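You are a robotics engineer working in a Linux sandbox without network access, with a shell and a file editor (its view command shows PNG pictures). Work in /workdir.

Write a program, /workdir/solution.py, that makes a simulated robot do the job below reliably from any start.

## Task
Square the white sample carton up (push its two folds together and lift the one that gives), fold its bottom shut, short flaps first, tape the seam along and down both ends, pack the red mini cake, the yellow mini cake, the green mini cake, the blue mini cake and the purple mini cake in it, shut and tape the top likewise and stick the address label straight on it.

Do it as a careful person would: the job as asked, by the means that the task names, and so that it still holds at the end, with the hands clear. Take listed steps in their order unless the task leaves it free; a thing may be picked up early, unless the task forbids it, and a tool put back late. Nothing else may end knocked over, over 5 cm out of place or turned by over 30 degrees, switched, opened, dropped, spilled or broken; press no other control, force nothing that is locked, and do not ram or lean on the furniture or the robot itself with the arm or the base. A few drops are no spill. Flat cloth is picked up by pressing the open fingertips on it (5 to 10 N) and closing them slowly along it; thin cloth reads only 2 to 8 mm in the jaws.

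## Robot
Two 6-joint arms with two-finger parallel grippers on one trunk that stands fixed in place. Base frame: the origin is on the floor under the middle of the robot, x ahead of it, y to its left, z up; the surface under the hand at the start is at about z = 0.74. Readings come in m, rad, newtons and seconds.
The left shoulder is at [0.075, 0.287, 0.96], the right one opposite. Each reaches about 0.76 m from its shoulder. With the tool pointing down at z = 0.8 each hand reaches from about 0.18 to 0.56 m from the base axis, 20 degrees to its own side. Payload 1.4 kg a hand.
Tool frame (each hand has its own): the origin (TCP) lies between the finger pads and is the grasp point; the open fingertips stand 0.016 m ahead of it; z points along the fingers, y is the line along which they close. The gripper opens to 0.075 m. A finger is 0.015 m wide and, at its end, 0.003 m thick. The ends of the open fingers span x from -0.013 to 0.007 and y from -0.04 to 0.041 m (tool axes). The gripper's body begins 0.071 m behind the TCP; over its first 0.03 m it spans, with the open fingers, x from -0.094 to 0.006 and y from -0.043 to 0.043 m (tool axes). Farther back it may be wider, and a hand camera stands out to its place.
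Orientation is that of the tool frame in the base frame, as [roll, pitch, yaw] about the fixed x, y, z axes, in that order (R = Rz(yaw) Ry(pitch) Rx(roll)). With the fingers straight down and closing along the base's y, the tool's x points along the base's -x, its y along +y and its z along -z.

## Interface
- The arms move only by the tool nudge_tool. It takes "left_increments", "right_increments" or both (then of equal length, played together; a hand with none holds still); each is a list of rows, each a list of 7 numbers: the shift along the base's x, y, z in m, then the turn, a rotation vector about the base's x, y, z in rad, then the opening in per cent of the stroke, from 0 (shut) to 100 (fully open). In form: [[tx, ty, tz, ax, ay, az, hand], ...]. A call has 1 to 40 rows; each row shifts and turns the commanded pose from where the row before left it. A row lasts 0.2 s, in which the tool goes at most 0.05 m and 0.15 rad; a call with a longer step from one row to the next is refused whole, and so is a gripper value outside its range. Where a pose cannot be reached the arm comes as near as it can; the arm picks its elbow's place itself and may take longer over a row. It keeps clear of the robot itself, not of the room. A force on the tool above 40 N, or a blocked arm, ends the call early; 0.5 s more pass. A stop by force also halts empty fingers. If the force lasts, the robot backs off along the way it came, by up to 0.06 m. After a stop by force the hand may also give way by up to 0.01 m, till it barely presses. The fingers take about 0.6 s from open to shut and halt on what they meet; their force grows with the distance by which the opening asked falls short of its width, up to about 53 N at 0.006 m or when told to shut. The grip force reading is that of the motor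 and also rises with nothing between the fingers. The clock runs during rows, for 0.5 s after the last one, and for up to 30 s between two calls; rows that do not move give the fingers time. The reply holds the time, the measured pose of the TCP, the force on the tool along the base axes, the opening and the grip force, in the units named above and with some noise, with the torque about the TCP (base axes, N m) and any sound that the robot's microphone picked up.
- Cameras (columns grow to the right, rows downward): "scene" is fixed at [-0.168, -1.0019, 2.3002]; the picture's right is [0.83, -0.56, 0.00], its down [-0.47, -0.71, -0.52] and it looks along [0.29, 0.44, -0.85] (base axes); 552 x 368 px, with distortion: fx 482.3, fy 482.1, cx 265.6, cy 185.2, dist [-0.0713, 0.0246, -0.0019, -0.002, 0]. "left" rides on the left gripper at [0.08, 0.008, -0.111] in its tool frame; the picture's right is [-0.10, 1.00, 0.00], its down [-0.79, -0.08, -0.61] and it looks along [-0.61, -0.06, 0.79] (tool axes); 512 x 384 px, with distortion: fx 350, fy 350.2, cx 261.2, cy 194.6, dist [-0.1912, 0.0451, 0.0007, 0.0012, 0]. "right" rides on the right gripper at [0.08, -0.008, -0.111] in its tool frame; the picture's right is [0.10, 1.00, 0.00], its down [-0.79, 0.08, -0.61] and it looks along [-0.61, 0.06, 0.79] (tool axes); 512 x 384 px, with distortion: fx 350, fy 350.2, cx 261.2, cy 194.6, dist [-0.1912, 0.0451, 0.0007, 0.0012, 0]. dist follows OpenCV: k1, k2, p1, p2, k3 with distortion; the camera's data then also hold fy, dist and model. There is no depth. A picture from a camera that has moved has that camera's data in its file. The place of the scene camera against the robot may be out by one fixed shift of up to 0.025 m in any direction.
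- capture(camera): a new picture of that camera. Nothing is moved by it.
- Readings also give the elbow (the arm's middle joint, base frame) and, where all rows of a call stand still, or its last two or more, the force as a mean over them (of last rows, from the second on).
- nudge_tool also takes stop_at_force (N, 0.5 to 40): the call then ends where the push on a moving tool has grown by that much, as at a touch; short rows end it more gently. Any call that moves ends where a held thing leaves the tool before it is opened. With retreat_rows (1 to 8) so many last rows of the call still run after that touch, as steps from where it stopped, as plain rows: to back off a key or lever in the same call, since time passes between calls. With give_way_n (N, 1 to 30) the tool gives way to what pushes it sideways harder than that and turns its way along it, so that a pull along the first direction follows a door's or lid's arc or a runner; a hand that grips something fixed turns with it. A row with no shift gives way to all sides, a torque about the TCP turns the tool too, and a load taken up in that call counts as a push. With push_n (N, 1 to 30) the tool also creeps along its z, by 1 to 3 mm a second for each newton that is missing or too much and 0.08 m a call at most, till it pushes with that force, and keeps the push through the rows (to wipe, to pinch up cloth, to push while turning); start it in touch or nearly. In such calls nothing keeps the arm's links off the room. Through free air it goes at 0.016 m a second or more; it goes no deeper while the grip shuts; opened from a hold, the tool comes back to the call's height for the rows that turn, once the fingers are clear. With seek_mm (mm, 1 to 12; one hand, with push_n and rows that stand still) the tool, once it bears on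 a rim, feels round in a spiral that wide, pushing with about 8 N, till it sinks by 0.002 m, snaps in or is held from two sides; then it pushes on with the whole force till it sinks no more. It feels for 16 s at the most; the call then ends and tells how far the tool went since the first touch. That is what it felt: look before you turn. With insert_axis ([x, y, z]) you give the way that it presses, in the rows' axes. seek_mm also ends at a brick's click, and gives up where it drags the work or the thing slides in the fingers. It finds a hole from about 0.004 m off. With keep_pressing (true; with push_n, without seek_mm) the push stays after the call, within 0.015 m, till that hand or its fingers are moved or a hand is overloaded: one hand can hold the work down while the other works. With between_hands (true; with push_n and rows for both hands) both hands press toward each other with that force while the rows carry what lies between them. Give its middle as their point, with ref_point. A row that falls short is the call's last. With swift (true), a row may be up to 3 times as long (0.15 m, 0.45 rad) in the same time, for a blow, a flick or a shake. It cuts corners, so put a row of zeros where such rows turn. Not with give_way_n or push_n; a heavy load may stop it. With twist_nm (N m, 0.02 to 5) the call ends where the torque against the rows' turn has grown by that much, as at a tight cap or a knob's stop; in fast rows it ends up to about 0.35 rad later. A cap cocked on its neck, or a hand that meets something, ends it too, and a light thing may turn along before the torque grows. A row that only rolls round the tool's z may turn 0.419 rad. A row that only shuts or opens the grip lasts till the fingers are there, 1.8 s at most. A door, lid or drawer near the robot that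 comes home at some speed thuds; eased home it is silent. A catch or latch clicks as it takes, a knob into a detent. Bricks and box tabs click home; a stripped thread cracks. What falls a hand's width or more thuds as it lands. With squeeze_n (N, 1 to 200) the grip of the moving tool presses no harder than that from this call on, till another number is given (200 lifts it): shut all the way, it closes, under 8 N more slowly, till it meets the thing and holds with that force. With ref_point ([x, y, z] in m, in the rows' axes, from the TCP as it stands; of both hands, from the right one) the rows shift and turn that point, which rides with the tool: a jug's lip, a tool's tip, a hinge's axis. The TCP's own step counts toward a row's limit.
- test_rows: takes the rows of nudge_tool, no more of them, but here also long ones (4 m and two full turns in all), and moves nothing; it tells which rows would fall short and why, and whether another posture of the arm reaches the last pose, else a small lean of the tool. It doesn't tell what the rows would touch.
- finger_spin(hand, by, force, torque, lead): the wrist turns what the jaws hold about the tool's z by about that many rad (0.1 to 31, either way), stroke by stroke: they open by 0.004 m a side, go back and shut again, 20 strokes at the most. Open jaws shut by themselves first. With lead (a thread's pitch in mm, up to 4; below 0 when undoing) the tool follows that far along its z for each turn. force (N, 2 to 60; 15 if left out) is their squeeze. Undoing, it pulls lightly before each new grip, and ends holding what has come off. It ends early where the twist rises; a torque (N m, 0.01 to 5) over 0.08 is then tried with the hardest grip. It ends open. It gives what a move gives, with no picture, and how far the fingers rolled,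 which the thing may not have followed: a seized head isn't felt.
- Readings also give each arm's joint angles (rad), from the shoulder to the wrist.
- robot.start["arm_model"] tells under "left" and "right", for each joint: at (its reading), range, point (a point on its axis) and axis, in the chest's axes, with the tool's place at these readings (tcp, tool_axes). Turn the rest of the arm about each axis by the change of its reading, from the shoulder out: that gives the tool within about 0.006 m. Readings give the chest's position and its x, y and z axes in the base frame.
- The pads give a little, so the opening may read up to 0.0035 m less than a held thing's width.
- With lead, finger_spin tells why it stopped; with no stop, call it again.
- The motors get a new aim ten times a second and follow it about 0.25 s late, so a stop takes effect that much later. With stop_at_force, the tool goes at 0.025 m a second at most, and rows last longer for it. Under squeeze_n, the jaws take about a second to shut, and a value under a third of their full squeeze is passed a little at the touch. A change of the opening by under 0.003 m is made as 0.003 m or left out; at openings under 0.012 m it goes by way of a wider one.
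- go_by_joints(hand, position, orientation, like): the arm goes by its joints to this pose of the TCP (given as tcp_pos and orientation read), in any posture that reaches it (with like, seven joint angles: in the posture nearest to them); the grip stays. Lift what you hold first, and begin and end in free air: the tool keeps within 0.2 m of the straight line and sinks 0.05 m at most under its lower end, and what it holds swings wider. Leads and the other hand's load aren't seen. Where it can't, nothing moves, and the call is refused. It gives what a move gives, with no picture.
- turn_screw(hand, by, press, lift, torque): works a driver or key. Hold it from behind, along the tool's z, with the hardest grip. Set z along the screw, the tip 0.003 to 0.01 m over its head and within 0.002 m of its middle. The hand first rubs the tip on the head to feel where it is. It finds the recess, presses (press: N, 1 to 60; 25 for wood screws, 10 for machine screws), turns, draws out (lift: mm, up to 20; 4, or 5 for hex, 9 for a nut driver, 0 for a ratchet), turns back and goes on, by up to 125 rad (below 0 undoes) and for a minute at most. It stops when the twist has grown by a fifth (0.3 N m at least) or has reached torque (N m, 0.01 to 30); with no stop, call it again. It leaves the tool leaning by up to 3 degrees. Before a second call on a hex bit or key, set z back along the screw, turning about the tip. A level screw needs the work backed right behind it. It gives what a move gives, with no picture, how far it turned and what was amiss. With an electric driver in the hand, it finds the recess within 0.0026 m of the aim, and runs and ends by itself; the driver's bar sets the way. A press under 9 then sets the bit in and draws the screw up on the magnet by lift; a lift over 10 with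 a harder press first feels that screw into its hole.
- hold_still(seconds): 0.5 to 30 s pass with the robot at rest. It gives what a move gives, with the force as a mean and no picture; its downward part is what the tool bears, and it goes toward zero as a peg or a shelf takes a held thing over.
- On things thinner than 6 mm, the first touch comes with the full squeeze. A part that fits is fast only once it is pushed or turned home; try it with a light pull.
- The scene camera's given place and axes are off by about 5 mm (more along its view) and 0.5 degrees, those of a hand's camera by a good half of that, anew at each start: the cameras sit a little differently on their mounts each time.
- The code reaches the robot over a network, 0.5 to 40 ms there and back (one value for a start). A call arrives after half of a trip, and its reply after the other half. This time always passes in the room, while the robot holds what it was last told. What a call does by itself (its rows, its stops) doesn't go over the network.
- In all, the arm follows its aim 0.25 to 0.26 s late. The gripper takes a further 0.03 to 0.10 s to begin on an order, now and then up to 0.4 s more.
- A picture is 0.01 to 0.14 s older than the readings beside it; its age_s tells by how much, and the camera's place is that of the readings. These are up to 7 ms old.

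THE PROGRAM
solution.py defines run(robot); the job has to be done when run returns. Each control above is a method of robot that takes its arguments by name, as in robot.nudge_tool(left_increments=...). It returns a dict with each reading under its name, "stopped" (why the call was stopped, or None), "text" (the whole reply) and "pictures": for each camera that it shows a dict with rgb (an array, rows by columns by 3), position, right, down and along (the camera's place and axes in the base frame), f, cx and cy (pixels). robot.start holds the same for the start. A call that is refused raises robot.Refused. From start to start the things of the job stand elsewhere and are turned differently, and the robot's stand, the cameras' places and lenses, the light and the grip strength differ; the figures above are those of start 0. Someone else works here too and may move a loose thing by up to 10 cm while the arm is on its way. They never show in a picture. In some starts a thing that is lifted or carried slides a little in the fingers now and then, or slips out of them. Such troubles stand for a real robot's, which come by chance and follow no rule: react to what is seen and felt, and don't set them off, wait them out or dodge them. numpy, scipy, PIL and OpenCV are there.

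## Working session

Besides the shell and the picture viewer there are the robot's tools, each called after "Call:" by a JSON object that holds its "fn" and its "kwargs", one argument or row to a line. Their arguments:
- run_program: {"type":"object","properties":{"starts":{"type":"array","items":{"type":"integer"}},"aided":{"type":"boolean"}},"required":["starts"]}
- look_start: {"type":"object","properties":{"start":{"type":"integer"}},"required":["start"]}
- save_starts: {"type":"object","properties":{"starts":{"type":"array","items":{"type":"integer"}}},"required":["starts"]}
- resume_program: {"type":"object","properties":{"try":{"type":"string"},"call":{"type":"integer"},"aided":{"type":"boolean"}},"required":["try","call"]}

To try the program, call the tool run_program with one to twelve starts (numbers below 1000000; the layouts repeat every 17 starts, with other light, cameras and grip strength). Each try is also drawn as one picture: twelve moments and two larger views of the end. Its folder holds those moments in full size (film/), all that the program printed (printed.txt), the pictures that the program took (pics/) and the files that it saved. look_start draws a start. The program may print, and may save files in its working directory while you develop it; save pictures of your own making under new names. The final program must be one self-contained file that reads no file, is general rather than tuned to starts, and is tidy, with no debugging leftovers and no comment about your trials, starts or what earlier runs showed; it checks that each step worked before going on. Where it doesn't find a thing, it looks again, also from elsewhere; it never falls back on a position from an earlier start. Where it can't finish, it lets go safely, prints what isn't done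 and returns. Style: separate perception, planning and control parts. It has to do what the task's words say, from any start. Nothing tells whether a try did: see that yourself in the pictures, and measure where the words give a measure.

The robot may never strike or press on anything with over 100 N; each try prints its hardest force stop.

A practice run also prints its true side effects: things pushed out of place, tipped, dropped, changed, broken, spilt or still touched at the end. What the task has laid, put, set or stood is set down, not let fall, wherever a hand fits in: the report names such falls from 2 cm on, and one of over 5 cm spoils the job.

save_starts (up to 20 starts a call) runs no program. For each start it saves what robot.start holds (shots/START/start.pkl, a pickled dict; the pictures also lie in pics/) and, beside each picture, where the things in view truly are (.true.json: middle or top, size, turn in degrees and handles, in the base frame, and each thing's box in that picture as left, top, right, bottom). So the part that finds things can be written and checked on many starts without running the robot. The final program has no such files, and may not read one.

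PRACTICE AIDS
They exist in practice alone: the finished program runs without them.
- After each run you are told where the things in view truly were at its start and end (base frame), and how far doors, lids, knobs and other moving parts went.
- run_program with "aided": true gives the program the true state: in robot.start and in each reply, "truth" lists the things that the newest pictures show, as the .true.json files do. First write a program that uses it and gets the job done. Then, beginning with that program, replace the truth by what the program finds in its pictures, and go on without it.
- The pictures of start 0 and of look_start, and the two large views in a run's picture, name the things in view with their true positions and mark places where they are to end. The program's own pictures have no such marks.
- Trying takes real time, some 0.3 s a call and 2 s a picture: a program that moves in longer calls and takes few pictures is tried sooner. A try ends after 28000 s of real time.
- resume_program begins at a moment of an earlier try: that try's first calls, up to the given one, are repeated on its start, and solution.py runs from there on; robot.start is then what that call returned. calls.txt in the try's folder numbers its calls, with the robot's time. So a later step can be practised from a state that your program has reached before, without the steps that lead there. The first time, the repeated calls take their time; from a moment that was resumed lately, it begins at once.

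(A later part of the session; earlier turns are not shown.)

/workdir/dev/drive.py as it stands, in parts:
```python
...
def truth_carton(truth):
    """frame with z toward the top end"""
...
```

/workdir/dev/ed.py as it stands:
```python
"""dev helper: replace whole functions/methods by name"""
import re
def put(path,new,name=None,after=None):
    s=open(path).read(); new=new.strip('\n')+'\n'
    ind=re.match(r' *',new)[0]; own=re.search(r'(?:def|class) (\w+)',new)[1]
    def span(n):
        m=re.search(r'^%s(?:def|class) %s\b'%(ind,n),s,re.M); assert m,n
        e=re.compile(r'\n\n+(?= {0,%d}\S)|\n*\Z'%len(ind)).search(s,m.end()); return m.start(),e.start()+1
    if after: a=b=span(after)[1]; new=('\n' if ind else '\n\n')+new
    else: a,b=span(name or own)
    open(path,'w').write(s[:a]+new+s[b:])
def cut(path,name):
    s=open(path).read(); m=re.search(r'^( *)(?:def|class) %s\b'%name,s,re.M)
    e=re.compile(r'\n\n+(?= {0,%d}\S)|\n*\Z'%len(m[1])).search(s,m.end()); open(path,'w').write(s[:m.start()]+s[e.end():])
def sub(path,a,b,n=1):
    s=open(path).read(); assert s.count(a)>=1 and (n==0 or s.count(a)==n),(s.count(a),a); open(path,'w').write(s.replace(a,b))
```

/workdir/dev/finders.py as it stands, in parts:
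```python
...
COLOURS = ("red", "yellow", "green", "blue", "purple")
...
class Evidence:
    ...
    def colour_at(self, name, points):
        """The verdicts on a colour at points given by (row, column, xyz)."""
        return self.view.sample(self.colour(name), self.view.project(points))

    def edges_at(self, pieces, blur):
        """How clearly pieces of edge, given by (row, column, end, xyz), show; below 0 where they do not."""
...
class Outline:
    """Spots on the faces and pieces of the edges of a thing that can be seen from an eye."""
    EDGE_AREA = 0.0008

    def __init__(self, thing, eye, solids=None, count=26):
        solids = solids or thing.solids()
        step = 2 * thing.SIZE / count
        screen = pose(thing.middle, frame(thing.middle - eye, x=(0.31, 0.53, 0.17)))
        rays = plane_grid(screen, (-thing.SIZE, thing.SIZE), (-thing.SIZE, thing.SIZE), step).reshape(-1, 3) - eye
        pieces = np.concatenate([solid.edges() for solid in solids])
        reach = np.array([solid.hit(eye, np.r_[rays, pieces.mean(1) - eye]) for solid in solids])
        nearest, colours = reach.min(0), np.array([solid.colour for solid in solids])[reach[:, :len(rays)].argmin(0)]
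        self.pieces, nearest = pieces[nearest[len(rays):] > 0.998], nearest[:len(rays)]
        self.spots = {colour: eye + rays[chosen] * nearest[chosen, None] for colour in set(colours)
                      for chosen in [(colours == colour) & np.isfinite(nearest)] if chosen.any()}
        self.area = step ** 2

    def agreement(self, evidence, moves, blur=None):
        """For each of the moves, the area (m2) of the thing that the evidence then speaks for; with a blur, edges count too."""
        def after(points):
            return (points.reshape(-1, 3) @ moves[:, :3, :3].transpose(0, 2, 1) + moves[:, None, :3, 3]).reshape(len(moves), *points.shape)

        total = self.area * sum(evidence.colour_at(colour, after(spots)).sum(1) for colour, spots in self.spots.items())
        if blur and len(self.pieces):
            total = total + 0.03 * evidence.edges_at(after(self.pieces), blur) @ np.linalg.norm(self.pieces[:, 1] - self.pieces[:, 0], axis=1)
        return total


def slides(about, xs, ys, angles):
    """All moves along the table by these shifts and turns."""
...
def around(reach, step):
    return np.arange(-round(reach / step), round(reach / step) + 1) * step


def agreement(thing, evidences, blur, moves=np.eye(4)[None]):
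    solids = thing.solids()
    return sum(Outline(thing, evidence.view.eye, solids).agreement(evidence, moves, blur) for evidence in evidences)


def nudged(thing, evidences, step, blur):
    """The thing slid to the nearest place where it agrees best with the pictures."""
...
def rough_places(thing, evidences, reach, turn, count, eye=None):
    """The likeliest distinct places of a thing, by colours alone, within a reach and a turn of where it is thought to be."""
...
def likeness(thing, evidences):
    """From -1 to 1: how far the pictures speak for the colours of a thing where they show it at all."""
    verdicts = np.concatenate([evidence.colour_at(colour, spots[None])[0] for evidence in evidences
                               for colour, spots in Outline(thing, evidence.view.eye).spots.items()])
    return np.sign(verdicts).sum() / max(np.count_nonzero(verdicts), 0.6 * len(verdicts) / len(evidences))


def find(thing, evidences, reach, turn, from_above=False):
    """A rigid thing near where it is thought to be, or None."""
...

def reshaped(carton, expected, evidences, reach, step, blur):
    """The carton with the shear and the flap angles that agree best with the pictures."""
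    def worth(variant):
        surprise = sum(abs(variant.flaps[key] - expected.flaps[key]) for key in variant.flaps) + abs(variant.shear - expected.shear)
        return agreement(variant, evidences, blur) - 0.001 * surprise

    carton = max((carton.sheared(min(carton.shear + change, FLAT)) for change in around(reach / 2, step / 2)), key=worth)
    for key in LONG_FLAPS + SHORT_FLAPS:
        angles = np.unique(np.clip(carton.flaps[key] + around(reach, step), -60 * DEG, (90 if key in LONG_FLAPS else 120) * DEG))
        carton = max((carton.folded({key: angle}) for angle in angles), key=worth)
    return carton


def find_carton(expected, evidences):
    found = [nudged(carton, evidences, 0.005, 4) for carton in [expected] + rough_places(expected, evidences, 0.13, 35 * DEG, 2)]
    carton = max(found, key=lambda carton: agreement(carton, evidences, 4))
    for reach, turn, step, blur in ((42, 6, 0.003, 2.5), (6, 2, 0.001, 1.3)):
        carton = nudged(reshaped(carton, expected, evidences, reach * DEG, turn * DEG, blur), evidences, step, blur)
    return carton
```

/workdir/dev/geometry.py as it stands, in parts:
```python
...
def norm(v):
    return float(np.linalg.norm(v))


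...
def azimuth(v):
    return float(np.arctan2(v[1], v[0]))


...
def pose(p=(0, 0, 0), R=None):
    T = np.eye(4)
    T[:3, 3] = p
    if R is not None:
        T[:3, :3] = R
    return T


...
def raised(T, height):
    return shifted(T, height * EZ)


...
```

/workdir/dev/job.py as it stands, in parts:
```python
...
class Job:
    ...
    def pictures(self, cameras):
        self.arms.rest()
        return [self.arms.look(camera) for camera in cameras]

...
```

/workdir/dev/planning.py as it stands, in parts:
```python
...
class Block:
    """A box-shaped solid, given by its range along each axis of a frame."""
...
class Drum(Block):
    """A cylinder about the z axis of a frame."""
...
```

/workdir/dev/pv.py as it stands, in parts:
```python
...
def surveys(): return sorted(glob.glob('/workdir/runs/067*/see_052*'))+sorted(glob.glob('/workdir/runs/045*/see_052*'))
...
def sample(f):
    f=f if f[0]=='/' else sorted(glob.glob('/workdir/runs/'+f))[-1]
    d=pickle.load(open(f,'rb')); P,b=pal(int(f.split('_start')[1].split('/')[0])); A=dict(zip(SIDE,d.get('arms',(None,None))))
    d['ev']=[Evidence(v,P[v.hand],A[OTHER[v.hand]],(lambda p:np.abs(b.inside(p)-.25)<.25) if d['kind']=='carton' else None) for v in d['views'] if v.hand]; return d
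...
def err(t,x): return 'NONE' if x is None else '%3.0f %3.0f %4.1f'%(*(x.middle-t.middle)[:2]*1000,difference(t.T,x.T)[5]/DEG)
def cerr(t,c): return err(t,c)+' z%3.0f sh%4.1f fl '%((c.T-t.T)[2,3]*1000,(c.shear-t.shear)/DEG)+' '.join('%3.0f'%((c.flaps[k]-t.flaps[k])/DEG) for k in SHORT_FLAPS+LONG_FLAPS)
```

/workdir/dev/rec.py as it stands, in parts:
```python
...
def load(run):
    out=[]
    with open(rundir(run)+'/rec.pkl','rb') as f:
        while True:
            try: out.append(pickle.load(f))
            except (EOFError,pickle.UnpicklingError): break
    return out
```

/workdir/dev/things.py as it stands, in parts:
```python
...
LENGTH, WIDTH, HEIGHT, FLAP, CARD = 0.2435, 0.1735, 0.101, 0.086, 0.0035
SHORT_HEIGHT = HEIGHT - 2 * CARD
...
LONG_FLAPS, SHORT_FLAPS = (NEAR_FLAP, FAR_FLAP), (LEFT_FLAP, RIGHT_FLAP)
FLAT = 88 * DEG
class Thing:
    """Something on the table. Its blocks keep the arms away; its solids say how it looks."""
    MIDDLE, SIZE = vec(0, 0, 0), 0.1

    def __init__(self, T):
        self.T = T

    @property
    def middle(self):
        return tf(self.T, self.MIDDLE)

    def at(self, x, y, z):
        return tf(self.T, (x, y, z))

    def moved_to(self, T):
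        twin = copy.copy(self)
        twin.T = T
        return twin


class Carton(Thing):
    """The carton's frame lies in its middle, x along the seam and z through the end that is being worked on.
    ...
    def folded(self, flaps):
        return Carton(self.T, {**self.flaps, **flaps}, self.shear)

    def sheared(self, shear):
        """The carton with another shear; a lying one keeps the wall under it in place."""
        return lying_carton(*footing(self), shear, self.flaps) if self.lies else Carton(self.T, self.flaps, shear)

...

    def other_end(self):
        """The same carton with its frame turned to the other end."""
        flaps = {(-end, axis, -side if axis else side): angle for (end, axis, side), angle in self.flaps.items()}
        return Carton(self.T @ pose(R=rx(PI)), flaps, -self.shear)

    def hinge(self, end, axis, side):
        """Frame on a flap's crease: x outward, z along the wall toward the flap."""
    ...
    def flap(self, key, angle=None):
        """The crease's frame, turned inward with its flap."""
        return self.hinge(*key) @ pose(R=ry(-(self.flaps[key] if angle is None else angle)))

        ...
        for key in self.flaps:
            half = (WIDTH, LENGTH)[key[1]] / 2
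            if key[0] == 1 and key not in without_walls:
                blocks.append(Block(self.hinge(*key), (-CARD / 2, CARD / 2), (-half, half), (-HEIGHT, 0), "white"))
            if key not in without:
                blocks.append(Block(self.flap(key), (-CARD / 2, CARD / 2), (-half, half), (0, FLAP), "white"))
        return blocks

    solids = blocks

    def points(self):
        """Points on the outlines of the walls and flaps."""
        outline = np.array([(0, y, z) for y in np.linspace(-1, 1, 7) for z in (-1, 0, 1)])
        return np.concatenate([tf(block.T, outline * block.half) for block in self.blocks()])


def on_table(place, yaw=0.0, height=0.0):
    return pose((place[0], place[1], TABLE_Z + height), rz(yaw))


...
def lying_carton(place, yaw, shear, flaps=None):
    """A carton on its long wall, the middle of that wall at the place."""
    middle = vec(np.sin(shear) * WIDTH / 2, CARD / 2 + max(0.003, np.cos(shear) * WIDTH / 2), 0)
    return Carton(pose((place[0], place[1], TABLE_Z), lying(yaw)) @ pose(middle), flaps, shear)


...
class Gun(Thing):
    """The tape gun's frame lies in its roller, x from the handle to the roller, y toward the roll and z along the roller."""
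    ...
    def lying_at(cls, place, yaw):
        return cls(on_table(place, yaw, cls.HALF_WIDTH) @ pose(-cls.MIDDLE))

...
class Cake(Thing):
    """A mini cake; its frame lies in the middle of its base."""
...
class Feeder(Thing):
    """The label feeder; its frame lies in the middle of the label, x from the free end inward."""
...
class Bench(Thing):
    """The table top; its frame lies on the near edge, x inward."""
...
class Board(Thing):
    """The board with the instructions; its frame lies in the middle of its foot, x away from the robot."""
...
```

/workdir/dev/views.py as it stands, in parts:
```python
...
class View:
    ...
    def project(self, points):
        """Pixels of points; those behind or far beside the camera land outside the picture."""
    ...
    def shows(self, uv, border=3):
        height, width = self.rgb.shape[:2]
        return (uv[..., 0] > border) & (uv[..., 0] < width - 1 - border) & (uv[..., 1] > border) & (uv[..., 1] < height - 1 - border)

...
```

View /workdir/tmp/m.png

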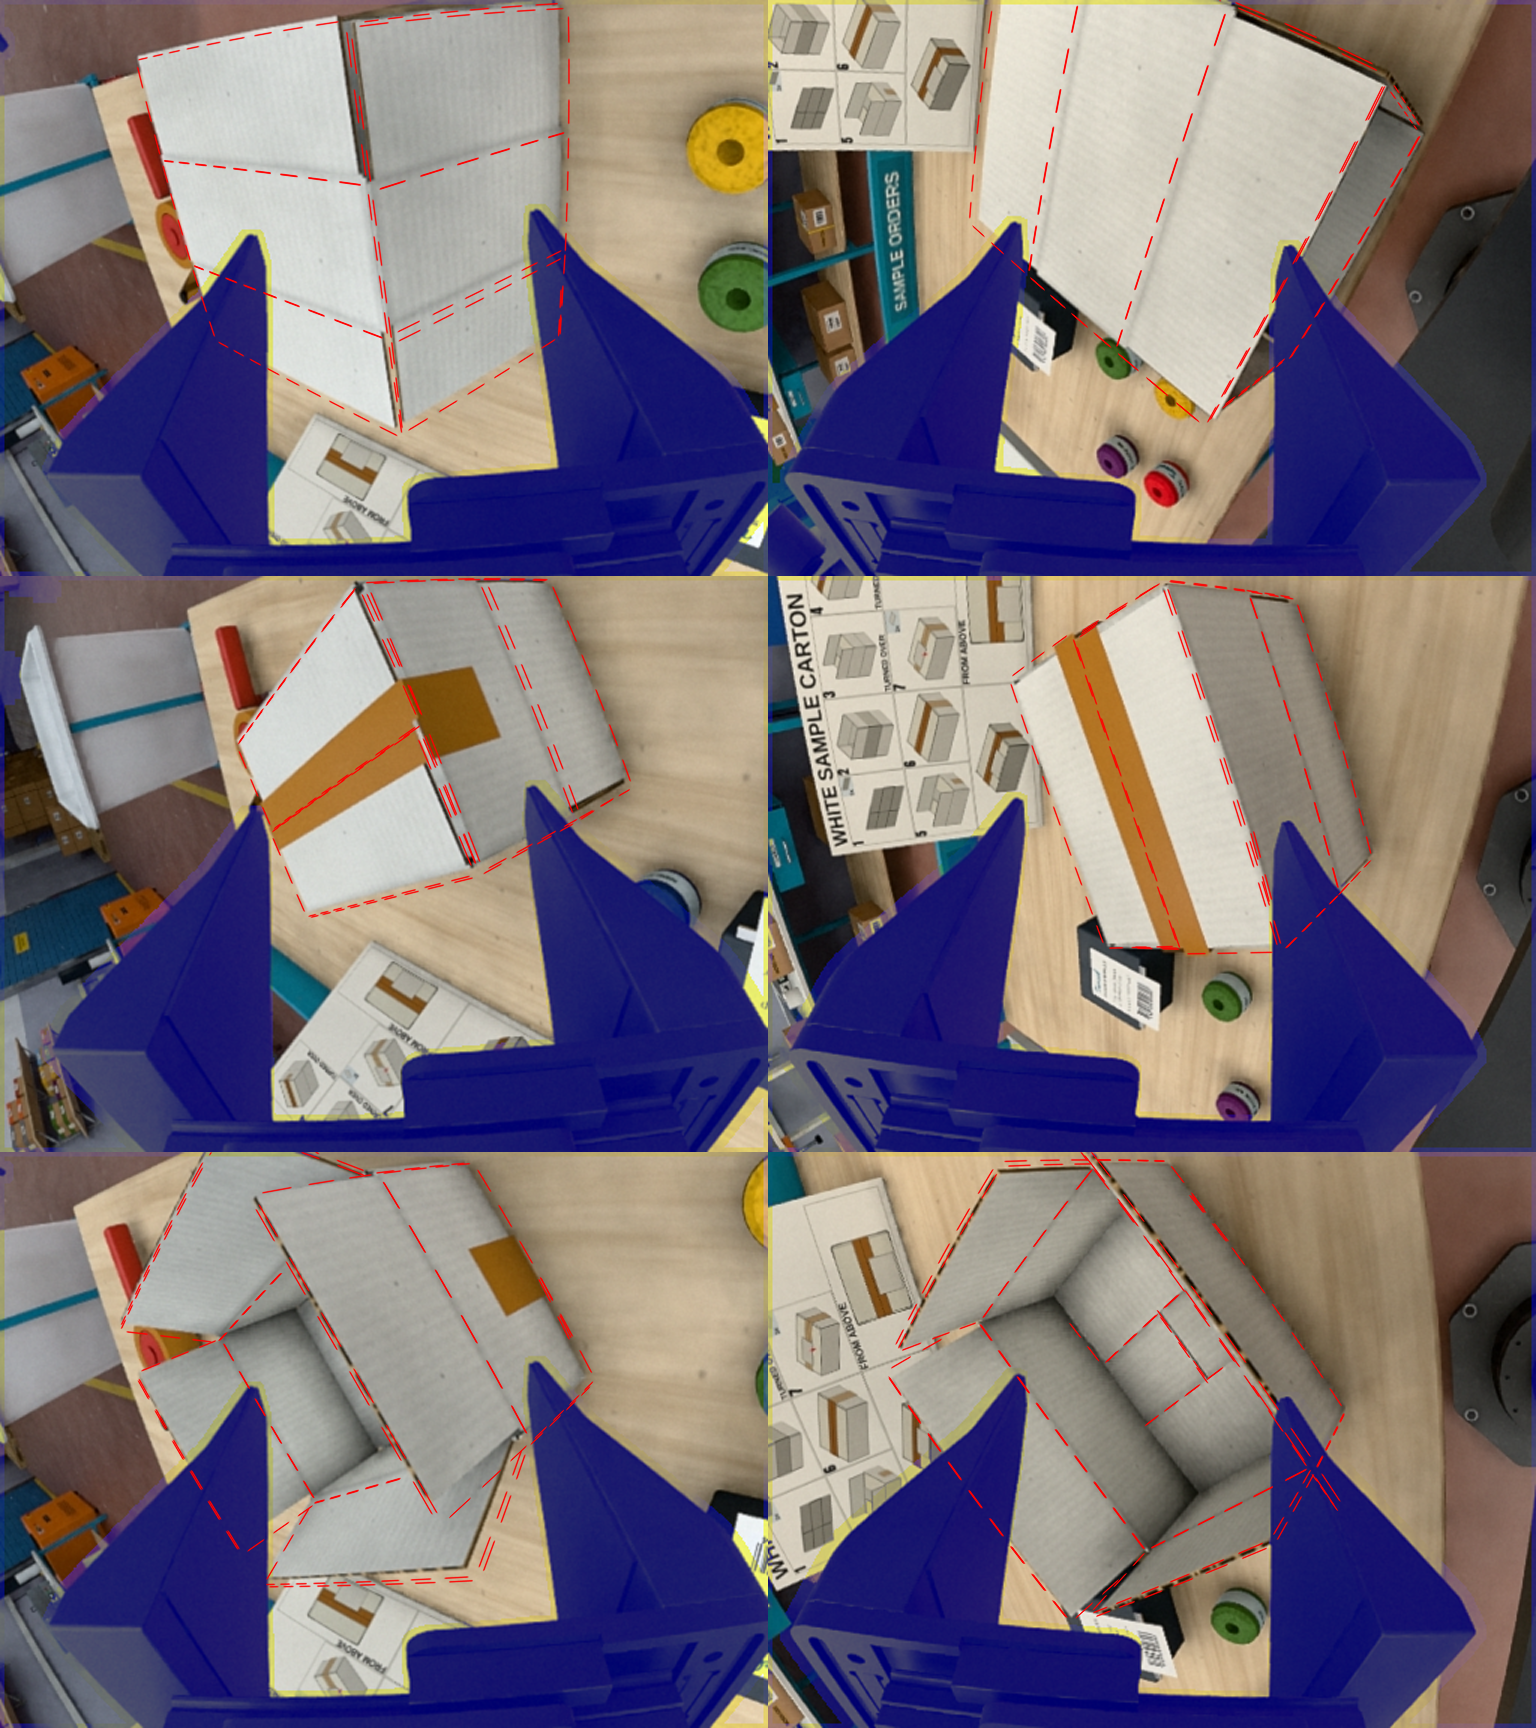

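```bash
cd /workdir/dev && cat > /tmp/c5.py <<'EOF'
from drive import *
d=pickle.load(open(glob.glob('/workdir/runs/049_start3/ck_170*')[0],'rb'))
c,_=truth_carton(d['truth'])
for k,t in d['truth'].items():
    if 'flap' in k or 'wall' in k or k=='carton': print(k,t['size'],tf(inv(c.T),t['centre']).round(4),t.get('now'), tf(inv(c.T),t['pivot']).round(4) if 'pivot' in t else '')
print(c.shear/DEG)
EOF
./py /tmp/c5.py
```

```text
carton [0.24, 0.101, 0.004] [-0.007  0.091 -0.025] None 
Traceback (most recent call last):
  File "/tmp/c5.py", line 5, in <module>
    if 'flap' in k or 'wall' in k or k=='carton': print(k,t['size'],tf(inv(c.T),t['centre']).round(4),t.get('now'), tf(inv(c.T),t['pivot']).round(4) if 'pivot' in t else '')
                                                          ~^^^^^^^^
KeyError: 'size'
```

```bash
cd /workdir/dev && cat > /tmp/e5.py <<'EOF'
from ed import *
sub('finders.py','''    EDGE_AREA = 0.0008

''','''    EDGE_WIDTH = 0.04

''')
sub('finders.py','''        self.area = step ** 2
''','''        self.area = step ** 2
        ends = (self.pieces - eye) @ screen[:3, :3]
        ends = ends[..., :2] / ends[..., 2:]
        length = np.linalg.norm(ends[:, 1] - ends[:, 0], axis=1) + 1e-9
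        along, offset = (ends[:, 1] - ends[:, 0]) / length[:, None], ends.mean(1)[:, None] - ends.mean(1)
        overlap = ((along @ along.T) ** 8 * np.exp(-((offset * along[:, ::-1] * (1, -1)).sum(2) / 0.012) ** 2)
                   * np.maximum(1 - np.abs((offset * along).sum(2)) / length, 0))
        self.edge_areas = self.EDGE_WIDTH * np.minimum(length * norm(thing.middle - eye), 0.04) / np.maximum(overlap.sum(1), 1)
''')
sub('finders.py','0.03 * evidence.edges_at(after(self.pieces), blur) @ np.linalg.norm(self.pieces[:, 1] - self.pieces[:, 0], axis=1)','evidence.edges_at(after(self.pieces), blur) @ self.edge_areas')
EOF
./py /tmp/e5.py; cat > /tmp/p2.py <<'EOF'
from pv import *
D=[sample('%03d_start%s/see_%03d*'%x) for x in ((45,15,119),(45,3,129),(46,3,159),(49,3,170),(50,3,187),(52,3,184),(53,3,221),(53,3,253),(54,3,254),(62,3,368),(62,3,382),(62,3,545),(62,3,577),(64,3,609),(45,15,94),(44,3,113))]
P=dict(lw=LENGTH/2,sw=WIDTH/2,lf=LENGTH/2,sf=WIDTH/2,ll=FLAP,sl=FLAP,t=CARD/2,ol=0,os=0,lo=0)
def solids(self):
    b=[]
    for key in self.flaps:
        a='sl'[key[1]]; x=(P['o'+a]-P['t'],P['o'+a]+P['t'])
        if key[0]==1: b.append(Block(self.hinge(*key),x,(-P[a+'w'],P[a+'w']),(-(SHORT_HEIGHT,HEIGHT)[key[1]],0),'white'))
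        b.append(Block(self.flap(key),x,(-P[a+'f'],P[a+'f']),(P['lo'],P[a+'l']),'white'))
    return b
Carton.solids=solids
S=[[d['true'],e] for d in D for e in d['ev']]
for it in range(3):
    for s in S:
        s[0]=nudged(s[0],[s[1]],.001,1.3)
        s[0]=max((s[0].moved_to(raised(s[0].T,z)) for z in (-.001,0,.001)),key=lambda c:agreement(c,[s[1]],1.3))
    for k in P:
        v=P[k]; sc=[]
        for dv in around(.003,.001):
            P[k]=v+dv; sc.append(sum(agreement(c,[e],1.3)[0] for c,e in S) if k!='t' or P[k]>0 else 0)
        P[k]=v+around(.003,.001)[np.argmax(sc)]
        if it==2: print(k,round(P[k],4),np.round(sc,3))
EOF
export OMP_NUM_THREADS=1 OPENBLAS_NUM_THREADS=1; time ./py /tmp/p2.py
```

```text
lw 0.1198 [2.887 2.891 2.893 2.895 2.892 2.889 2.884]
sw 0.0847 [2.888 2.89  2.892 2.895 2.89  2.888 2.886]
lf 0.1158 [2.844 2.867 2.886 2.895 2.886 2.874 2.857]
sf 0.0807 [2.845 2.866 2.886 2.895 2.889 2.872 2.853]
ll 0.086 [2.82  2.857 2.882 2.895 2.879 2.85  2.808]
sl 0.086 [2.852 2.877 2.889 2.895 2.88  2.855 2.822]
t 0.0018 [0.    0.    2.794 2.895 2.847 2.679 2.48 ]
ol 0.0 [2.74  2.803 2.859 2.895 2.853 2.785 2.725]
os 0.0 [2.801 2.835 2.881 2.895 2.861 2.819 2.775]
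lo 0.002 [2.864 2.882 2.889 2.895 2.894 2.891 2.881]
real	0m38.713s
user	0m38.498s
sys	0m0.188s
```

```bash
cd /workdir/dev && cat > /tmp/e6.py <<'EOF'
from ed import *
put('things.py','''    def blocks(self, without=(), without_walls=(), trim=0.0):
        blocks = []
        for key in self.flaps:
            half, height = (WIDTH, LENGTH)[key[1]] / 2 - trim, (SHORT_HEIGHT, HEIGHT)[key[1]]
            if key[0] == 1 and key not in without_walls:
                blocks.append(Block(self.hinge(*key), (-CARD / 2, CARD / 2), (-half, half), (-height, 0), "white"))
            if key not in without:
                blocks.append(Block(self.flap(key), (-CARD / 2, CARD / 2), (2 * trim - half, half - 2 * trim), (trim, FLAP), "white"))
        return blocks
''')
sub('things.py','''    solids = blocks
''','''    def solids(self):
        return self.blocks(trim=0.002)
''')
sub('things.py','''    def other_end(self):''','''    @property
    def shut(self):
        return min(self.flaps[key] for key in LONG_FLAPS) > 82 * DEG

    def other_end(self):''')
put('finders.py','''def reshaped(carton, expected, evidences, reach, turn, step, blur):
    """The carton with the shear and the flap angles, within a reach of its own, that agree best with the pictures."""
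    def worth(variant):
        surprise = sum(abs(variant.flaps[key] - expected.flaps[key]) for key in variant.flaps) + abs(variant.shear - expected.shear)
        return agreement(variant, evidences, blur) - 0.002 * surprise

    shears = np.unique(np.minimum(carton.shear + around(reach / 2.5, turn / 1.5), FLAT))
    carton = max((nudged(carton.sheared(shear), evidences, step, blur) for shear in shears), key=worth)
    for key in () if carton.shut or carton.shear > 60 * DEG else LONG_FLAPS + SHORT_FLAPS:
        angles = np.unique(np.clip(carton.flaps[key] + around(reach, turn), -60 * DEG, (80 if key in LONG_FLAPS else 120) * DEG))
        carton = max((carton.folded({key: angle}) for angle in angles), key=worth)
    return nudged(carton, evidences, step, blur)
''')
put('finders.py','''def find_carton(expected, evidences):
    found = [nudged(carton, evidences, 0.006, 4) for carton in [expected] + rough_places(expected, evidences, 0.13, 35 * DEG, 2)]
    carton = max(found, key=lambda carton: agreement(carton, evidences, 4))
    for reach, turn, step, blur in ((48, 8, 0.004, 3), (32, 4, 0.002, 2), (4, 2, 0.001, 1.3)):
        carton = reshaped(carton, expected, evidences, reach * DEG, turn * DEG, step, blur)
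    return carton
''')
EOF
./py /tmp/e6.py; cat > /tmp/p1.py <<'EOF'
from pv import *
skip=('044_15_092','049_3_190','050_3_203','053_3_273','057_3_357','061_3_370','044_3_124','044_3_135','046_3_144','064_3_596','066_3_670','061_3_343','057_3_343')
for f in sorted(glob.glob('/workdir/runs/*/see_*carton.pkl')):
    n=f[14:-11].replace('start','').replace('/see','')
    if n in skip: continue
    d=sample(f); t0=time.time(); c=F.find_carton(d['expected'],d['ev']); t=d['true']
    print(n,cerr(t,c),'| %.2f %.3f %.3f %.1fs'%(likeness(c,d['ev']),agreement(c,d['ev'],1.3)[0],agreement(t,d['ev'],1.3)[0],time.time()-t0),flush=True)
EOF
export OMP_NUM_THREADS=1 OPENBLAS_NUM_THREADS=1; ./py /tmp/p1.py
```

```text
044_3_113   1  -1  0.3 z -0 sh-1.3 fl   0   0   0   0 | 0.99 0.200 0.194 1.5s
044_3_146   1  -2  0.4 z -0 sh-1.3 fl   0   0   0   0 | 0.98 0.198 0.194 1.3s
045_15_094  -1  -2  0.7 z -0 sh-1.3 fl   0   0   0   0 | 1.00 0.185 0.181 1.0s
045_15_119  -3  -4  1.1 z  0 sh-1.6 fl  -4   5   0   4 | 0.99 0.186 0.176 2.9s
045_3_129  -2  -3 -0.1 z -0 sh 0.3 fl   0  -0  -0   0 | 0.96 0.202 0.183 3.1s
046_3_128  -3  -2  0.2 z  0 sh 0.3 fl   0  -0  -0   0 | 0.96 0.211 0.180 3.0s
046_3_159  -2  -3  0.3 z -0 sh-0.3 fl   0   0   0   0 | 0.94 0.208 0.177 2.9s
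049_3_170  -1  -3  0.5 z  0 sh-0.2 fl  -2   1   0   2 | 0.90 0.158 0.141 4.2s
049_3_180  -3  -1  0.5 z  0 sh 0.8 fl   0   0   0   1 | 0.90 0.177 0.165 4.6s
050_3_187  -2  -3 -0.4 z  0 sh-0.5 fl  -2   0   0   3 | 0.91 0.180 0.167 4.5s
052_3_184  -4  -3  0.3 z -0 sh 0.2 fl   0   4   1   1 | 0.87 0.154 0.135 3.8s
052_3_204  -3  -1  0.4 z  0 sh-0.2 fl   0   0  -2   0 | 0.79 0.155 0.140 3.2s
052_3_223  -4  -2 -0.3 z -0 sh 0.4 fl   1   0   0   0 | 0.74 0.144 0.127 3.0s
053_3_203  -5  -1 -0.6 z  0 sh-1.4 fl   0   1   0   2 | 0.75 0.144 0.131 3.2s
053_3_221  -2  -1  0.2 z  0 sh 0.3 fl   0  -2   0  -0 | 0.89 0.181 0.166 3.4s
053_3_253  -4  -1  0.1 z -0 sh-1.3 fl   2   1  -2  -0 | 0.94 0.164 0.153 3.2s
054_3_254  -3  -1  0.2 z -0 sh 0.0 fl   1   1  -0  -1 | 0.87 0.155 0.144 2.9s
054_3_274  -2  -1  0.7 z  0 sh 0.3 fl   1   2  -0   1 | 0.94 0.150 0.132 2.2s
054_3_281  -2  -1 -0.0 z -0 sh-0.1 fl   0  -3   0  -0 | 0.96 0.090 0.087 1.3s
055_3_329  -2  -3  1.2 z  0 sh 0.0 fl   0   0  -0   0 | 0.93 0.118 0.108 1.5s
055_3_347  -2  -1  0.6 z  0 sh 1.3 fl   0   0   0   0 | 0.91 0.105 0.099 1.3s
056_3_331  -2  -1 -0.0 z  0 sh-1.3 fl   0   0  -0   0 | 0.92 0.116 0.108 1.3s
056_3_342  -1  -1  0.9 z -0 sh 0.0 fl   0   0   0   0 | 0.94 0.103 0.098 1.5s
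061_3_354  -2  -1 -0.3 z  0 sh 0.0 fl   0   0   0   0 | 0.95 0.105 0.096 1.3s
062_3_342  -2  -1  1.1 z -0 sh 0.0 fl   0   0   0   0 | 0.82 0.098 0.094 1.4s
062_3_356  -1   0 -0.1 z  0 sh 0.0 fl   0   0   0   2 | 0.97 0.118 0.115 2.3s
062_3_368   1  -1  0.8 z -0 sh 1.3 fl   0   4  -3   2 | 0.91 0.178 0.171 3.2s
062_3_382  -3  -2  0.5 z  0 sh 0.8 fl   0   2   1  -0 | 0.92 0.202 0.182 3.7s
062_3_527  -2  -2 -0.1 z -0 sh 0.0 fl  -2  -2  -0   2 | 0.78 0.168 0.153 3.0s
062_3_545  -3  -1  0.5 z  0 sh 0.0 fl   0   1  -0   2 | 0.78 0.170 0.152 2.8s
062_3_577  -1  -0  0.4 z -0 sh 0.0 fl   0   2   0   2 | 0.91 0.153 0.142 2.1s
062_3_596  -3   2  1.0 z -0 sh-1.3 fl   0  -0  -1   1 | 0.85 0.130 0.127 1.9s
062_3_603  -4   6  0.8 z  0 sh-5.3 fl   0   0  -0  -0 | 0.94 0.104 0.097 0.9s
064_3_609  -2  -1  0.2 z  0 sh 0.0 fl   0   0   0   0 | 0.93 0.139 0.125 1.6s
064_3_616  -0  -1  1.5 z  0 sh 4.0 fl   0   0  -0   0 | 0.92 0.094 0.094 1.1s
064_3_666  -2  -2  0.4 z  0 sh 1.3 fl   0   0   0  -0 | 0.88 0.099 0.092 0.9s
064_3_699   0   1  0.7 z -0 sh 1.3 fl   0   0   0   0 | 0.96 0.109 0.107 1.1s
065_3_664  -3  -4 -1.5 z  0 sh-1.3 fl   0   0   0  -0 | 0.88 0.047 0.042 1.1s
```

```bash
cd /workdir/dev && cat > /tmp/e7.py <<'EOF'
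from ed import *
sub('finders.py','''    shears = np.unique(''','''    if carton.shut:
        return nudged(carton, evidences, step, blur)
    shears = np.unique(''')
sub('finders.py','if carton.shut or carton.shear > 60','if carton.shear > 60')
put('finders.py','''def find_border(evidences, T, reach, turn, half_length, inner, outer):
    """The frame, near T, of a straight border on the table with one colour (name, sign) behind it and another before it."""
    moves = T @ slides(vec(0, 0, 0), around(reach[0], 0.005), around(reach[1], 0.02), around(turn, 0.004 / half_length))
    band = np.array([(x, y, 0, 1) for x in (0.003, 0.012, 0.03) for y in np.linspace(-half_length, half_length, 14)])
    scores = 0
    for (colour, sign), side in ((inner, 1), (outer, -1)):
        points = ((band * (side, 1, 1, 1)) @ moves.transpose(0, 2, 1))[..., :3]
        scores = scores + sign * np.tanh(sum(evidence.colour_at(colour, points) for evidence in evidences) / 2).sum(1)
    return moves[scores.argmax()]


def showing(evidences, point):
    return [evidence for evidence in evidences if evidence.view.shows(evidence.view.project(point), -30)]


def find_furniture(evidences):
    bench = Bench(find_border(evidences, on_table((0.28, -0.2)), (0.2, 0), 16 * DEG, 0.55, ("wood", 1), ("wood", -1)))
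    foot = bench.T @ pose((0.52, 0, 0))
    return dict(bench=bench, board=Board(find_border(evidences, foot, (0.08, 0.22), 12 * DEG, 0.2, ("white", 1), ("wood", 1))))


def find_anywhere(thing, evidences, reach, turn):
    """A rigid thing within a reach of a place on the table, from views of the whole table, or None."""
    places = rough_places(thing, evidences, reach, turn, 3, thing.middle + 2 * EZ)
    found = [(likeness(thing, views), thing) for place in places for views in [showing(evidences, place.middle)] if views
             for thing in [find(place, views, 0.02, min(turn, 10 * DEG))] if thing]
    return max(found, key=lambda pair: pair[0], default=(0, None))[1]
''',after='find_carton')
EOF
./py /tmp/e7.py; cat > /tmp/p3.py <<'EOF'
from pv import *
for f in surveys():
    d=sample(f); ev=d['ev']; t=d['true']; t0=time.time(); s=f.split('/')[-2][9:]
    fu=find_furniture(ev); b=fu['bench']; s+=' edge %.3f %3.0f board %s %3.0f'%(b.T[0,3],azimuth(b.T[:3,0])/DEG,tf(inv(b.T),fu['board'].T[:3,3])[:2],azimuth(fu['board'].T[:3,0])/DEG); T=[time.time()-t0]
    for k,th,reach,turn in (('carton',lying_carton((.43,-.22),-PI/2,FLAT),.25,80*DEG),('gun',Gun.lying_at((.5,-.6),0),.3,PI),('feeder',Feeder(on_table((.55,.08),0,.075)),.3,PI)):
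        t0=time.time(); x=find_anywhere(th,ev,reach,turn); T.append(time.time()-t0); s+=' |'+err(t[k],x)+(' %.2f'%likeness(x,showing(ev,x.middle)) if x else '')
    t0=time.time()
    for k in COLOURS:
        x=find_anywhere(Cake(on_table((.48,.05)),k),ev,.4,0); s+=' |'+(err(t[k],x)[:7]+' %.1f'%likeness(x,showing(ev,x.middle)) if x else 'NONE')
    print(s,np.round(T+[time.time()-t0],1),flush=True)
EOF
export OMP_NUM_THREADS=1 OPENBLAS_NUM_THREADS=1; ./py /tmp/p3.py
```

```text
17 edge 0.165  -4 board [ 0.465 -0.2  ]  -4 |  3   3  0.9 0.98 |  4   9  0.6 0.82 | -1   4  0.1 0.86 |  1  -1 0.7 |  3   3 0.7 |  0   5 0.7 | -2   2 0.7 |  0   2 0.8 [1.5 6.1 2.9 7.9 2.3]
18 edge 0.340   0 board [ 0.525 -0.06 ]  -5 |  3   0  0.3 0.99 | -0   5 -0.2 0.76 | -1   2 -0.9 0.89 | -2   0 0.7 | -1   3 0.7 | -1   2 0.8 | -3   1 0.7 | -2   3 0.7 [0.9 7.1 2.8 7.5 3. ]
19 edge 0.235  -0 board [0.495 0.02 ]   4 |  1  -2  0.1 0.99 | -4   3 -0.9 0.82 | -2  -1 -0.3 0.88 | -1  -1 0.8 | -3  -1 0.8 | -2   1 0.8 | -4  -0 0.7 | -2   0 0.8 [1.  8.5 3.2 7.9 2.7]
21 edge 0.275  -3 board [ 0.535 -0.08 ]  -3 | -5  -3 -0.0 0.99 | -7   2 -0.0 0.79 | -7  -5 -0.9 0.82 | -8  -6 0.8 |-10  -4 0.6 | -6  -3 0.8 | -9  -3 0.7 | -6  -5 0.9 [1.1 7.5 3.2 8.3 3. ]
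22 edge 0.305  -3 board [ 0.495 -0.06 ] -10 |  3   2 -0.2 0.99 | -1   5 -0.2 0.77 |  2   1 -0.4 0.84 |  3   2 0.7 | -1   0 0.6 |  3   4 0.8 | -0   1 0.6 |  0   4 0.7 [1.1 7.2 3.3 7.9 3.3]
23 edge 0.185  -6 board [0.54 0.  ]  -6 |  1  -1 -0.1 0.98 | -2   2  0.5 0.84 |  0  -3 -0.7 0.82 |  0  -2 0.8 | -2  -1 0.7 |  1  -1 0.8 |  2  -0 0.8 | -1  -1 0.8 [1.1 7.4 3.  7.7 2.7]
24 edge 0.305  -1 board [ 0.49 -0.04]  -3 |  3   2  0.7 0.99 |  0   8  0.1 0.87 | -4   3  1.0 0.84 | -7   1 0.7 | -8   4 0.5 | -4   2 0.8 |-395 16 0.8 | -5  -0 0.9 [1.  7.5 3.3 7.8 3.2]
25 edge 0.225  -6 board [ 0.5 -0.1] -13 |  5   1  0.3 0.99 |  4   7 -0.7 0.85 |  2   1  0.5 0.89 |  2  -0 0.8 | -1   2 0.7 |  3   1 0.8 | -0   1 0.7 |  0   2 0.7 [1.1 5.9 3.  8.2 3. ]
26 edge 0.300   0 board [ 0.45 -0.22]   8 |  2  -0  0.5 0.98 | -0   6  0.4 0.81 | -5  -2  0.6 0.86 | -6  -4 0.7 | -3  -1 0.7 | -2  -0 0.7 | -3  -2 0.7 | -6  -0 0.7 [1.1 6.3 3.  7.5 2.9]
29 edge 0.275  -5 board [ 0.54 -0.18]  -5 |  6   4  0.3 0.97 |  5  10  0.7 0.66 |  2   7  0.2 0.83 |  0   5 0.7 |  3   5 0.6 |  5   5 0.7 | -1   5 0.7 |  2   7 0.6 [1.1 6.  3.  7.7 2.9]
30 edge 0.285   2 board [0.48 0.  ]  14 | -3  -1 -0.5 0.99 | -9   5 -0.6 0.81 | -4  -2 -0.1 0.85 | -1  -1 0.7 | -1  -1 0.7 | -3   1 0.8 | -3  -0 0.7 | -5  -2 0.7 [1.  8.5 3.3 8.  2.7]
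31 edge 0.350   5 board [ 0.46 -0.  ]  10 |  2   0 -0.0 0.99 | -1   3 -0.0 0.84 | -1   0 -0.0 0.87 | -1   2 0.7 | -2  -2 0.6 | -1   1 0.8 | -1   1 0.8 | -2   0 0.8 [1.1 8.7 3.1 8.  2.6]
15 edge 0.165   1 board [0.48 0.  ]   1 |  1  -1  0.5 0.97 |  0   4  0.2 0.82 | -3  -1  0.5 0.91 | -3  -1 0.8 | -1  -0 0.7 |  1  -3 0.7 | -4   0 0.7 | -4   0 0.8 [1.  5.9 3.2 7.3 2.4]
3 edge 0.230   3 board [ 0.54 -0.1 ]   3 |  2  -1  0.3 0.99 |  1   4  0.5 0.81 | -2  -2  0.9 0.88 | -2  -3 0.8 | -1  -2 0.7 | -2  -0 0.8 | -4   0 0.7 | -4  -2 0.8 [1.  6.6 3.2 7.8 2.8]
```

```bash
cd /workdir/dev && cat > /tmp/p4.py <<'EOF'
from pv import *
# tune the looks of cake, gun and feeder on the surveys (multi-view) 
def tune(S,P,rounds=2):
    for it in range(rounds):
        for k in P:
            v=P[k]; sc=[]
            for dv in around(.003,.001):
                P[k]=v+dv; sc.append(sum(agreement(c,ev,1.2,slides(c.middle,*[around(.002,.001)]*2,[0])).max() for c,ev in S))
            P[k]=v+around(.003,.001)[np.argmax(sc)]
            for s in S: s[0]=nudged(s[0],s[1],.001,1.2)
            if it==rounds-1: print(k,round(P[k],4),np.round(sc,3))
C=[];G=[];E=[]
for f in surveys()[:10:2]:
    d=sample(f)
    for k in ('yellow','green'): c=Cake(d['true'][k].T,k); ev=showing(d['ev'],c.middle); C.append([find(c,ev,.01,0),ev])
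    for k,L in (('gun',G),('feeder',E)): c=d['true'][k]; ev=showing(d['ev'],c.middle); L.append([find(c,ev,.01,0),ev])
    for e in d['ev']: e.maps.pop(3,None)
P=dict(r=.025,top=.04,low=.028,h=.0078,R=.0265,b=.005)
Cake.solids=lambda s:[Drum(s.T,P['r'],(P['low'],P['top']),s.colour),Drum(s.T,P['h'],(.03,P['top']+.0002),s.colour),Drum(s.T,P['R'],(P['b'],P['low']+.001),'white')]
tune(C,P)
P=dict(x0=-.295,x1=-.168,y0=.0215,y1=.0425,z0=-.017,z1=.017,hub=.036,top=.024,roll=.053,bot=-.024)
def gs(s): a=s.T@pose((-.1045,.059,0)); return [Block(s.T,(P['x0'],P['x1']),(P['y0'],P['y1']),(P['z0'],P['z1']),'red'),Drum(a,P['hub'],(.015,P['top']+.0005),'red'),Drum(a,P['roll'],(P['bot'],P['top']),'brown')]
Gun.solids=gs; tune(G,P)
P=dict(x0=-.026,x1=.081,w=.058,top=-.001,l=.057,lw=.038,z=0)
Feeder.solids=lambda s:[Block(s.T,(P['x0'],P['x1']),(-P['w'],P['w']),(-.075,P['top']),'black'),Block(s.T,(-P['l'],P['l']),(-P['lw'],P['lw']),(P['z']-.0005,P['z']),'white')]
tune(E,P)
EOF
export OMP_NUM_THREADS=1 OPENBLAS_NUM_THREADS=1; time ./py /tmp/p4.py
```

```text
r 0.026 [0.46  0.467 0.481 0.495 0.496 0.463 0.395]
top 0.036 [0.497 0.501 0.501 0.496 0.488 0.473 0.455]
low 0.024 [0.492 0.499 0.502 0.501 0.498 0.492 0.483]
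h 0.0088 [0.48  0.492 0.5   0.502 0.495 0.48  0.463]
R 0.0275 [0.429 0.432 0.478 0.502 0.501 0.483 0.458]
b 0.009 [0.495 0.498 0.501 0.502 0.502 0.502 0.5  ]
x0 -0.292 [0.606 0.607 0.608 0.608 0.604 0.603 0.601]
x1 -0.165 [0.599 0.602 0.604 0.608 0.607 0.606 0.604]
y0 0.0235 [0.599 0.603 0.607 0.608 0.607 0.603 0.598]
y1 0.0425 [0.594 0.602 0.606 0.608 0.607 0.603 0.6  ]
z0 -0.014 [0.606 0.607 0.608 0.608 0.608 0.606 0.604]
z1 0.014 [0.602 0.607 0.609 0.608 0.605 0.599 0.591]
hub 0.036 [0.586 0.597 0.605 0.609 0.606 0.599 0.591]
top 0.022 [0.602 0.607 0.609 0.609 0.606 0.6   0.591]
roll 0.055 [0.59  0.602 0.607 0.608 0.605 0.597 0.583]
bot -0.026 [0.609 0.609 0.608 0.608 0.606 0.605 0.603]
x0 -0.026 [1.307 1.31  1.308 1.304 1.297 1.288 1.277]
x1 0.08 [1.3   1.306 1.31  1.309 1.306 1.302 1.296]
w 0.059 [1.256 1.286 1.305 1.31  1.299 1.273 1.234]
top -0.003 [1.289 1.298 1.309 1.31  1.101 0.834 0.818]
l 0.059 [1.279 1.295 1.306 1.31  1.305 1.291 1.268]
lw 0.039 [1.245 1.277 1.298 1.31  1.308 1.293 1.263]
z -0.002 [0.837 0.845 1.303 1.31  1.302 1.285 1.259]
real	0m43.404s
user	0m42.832s
sys	0m0.593s
```

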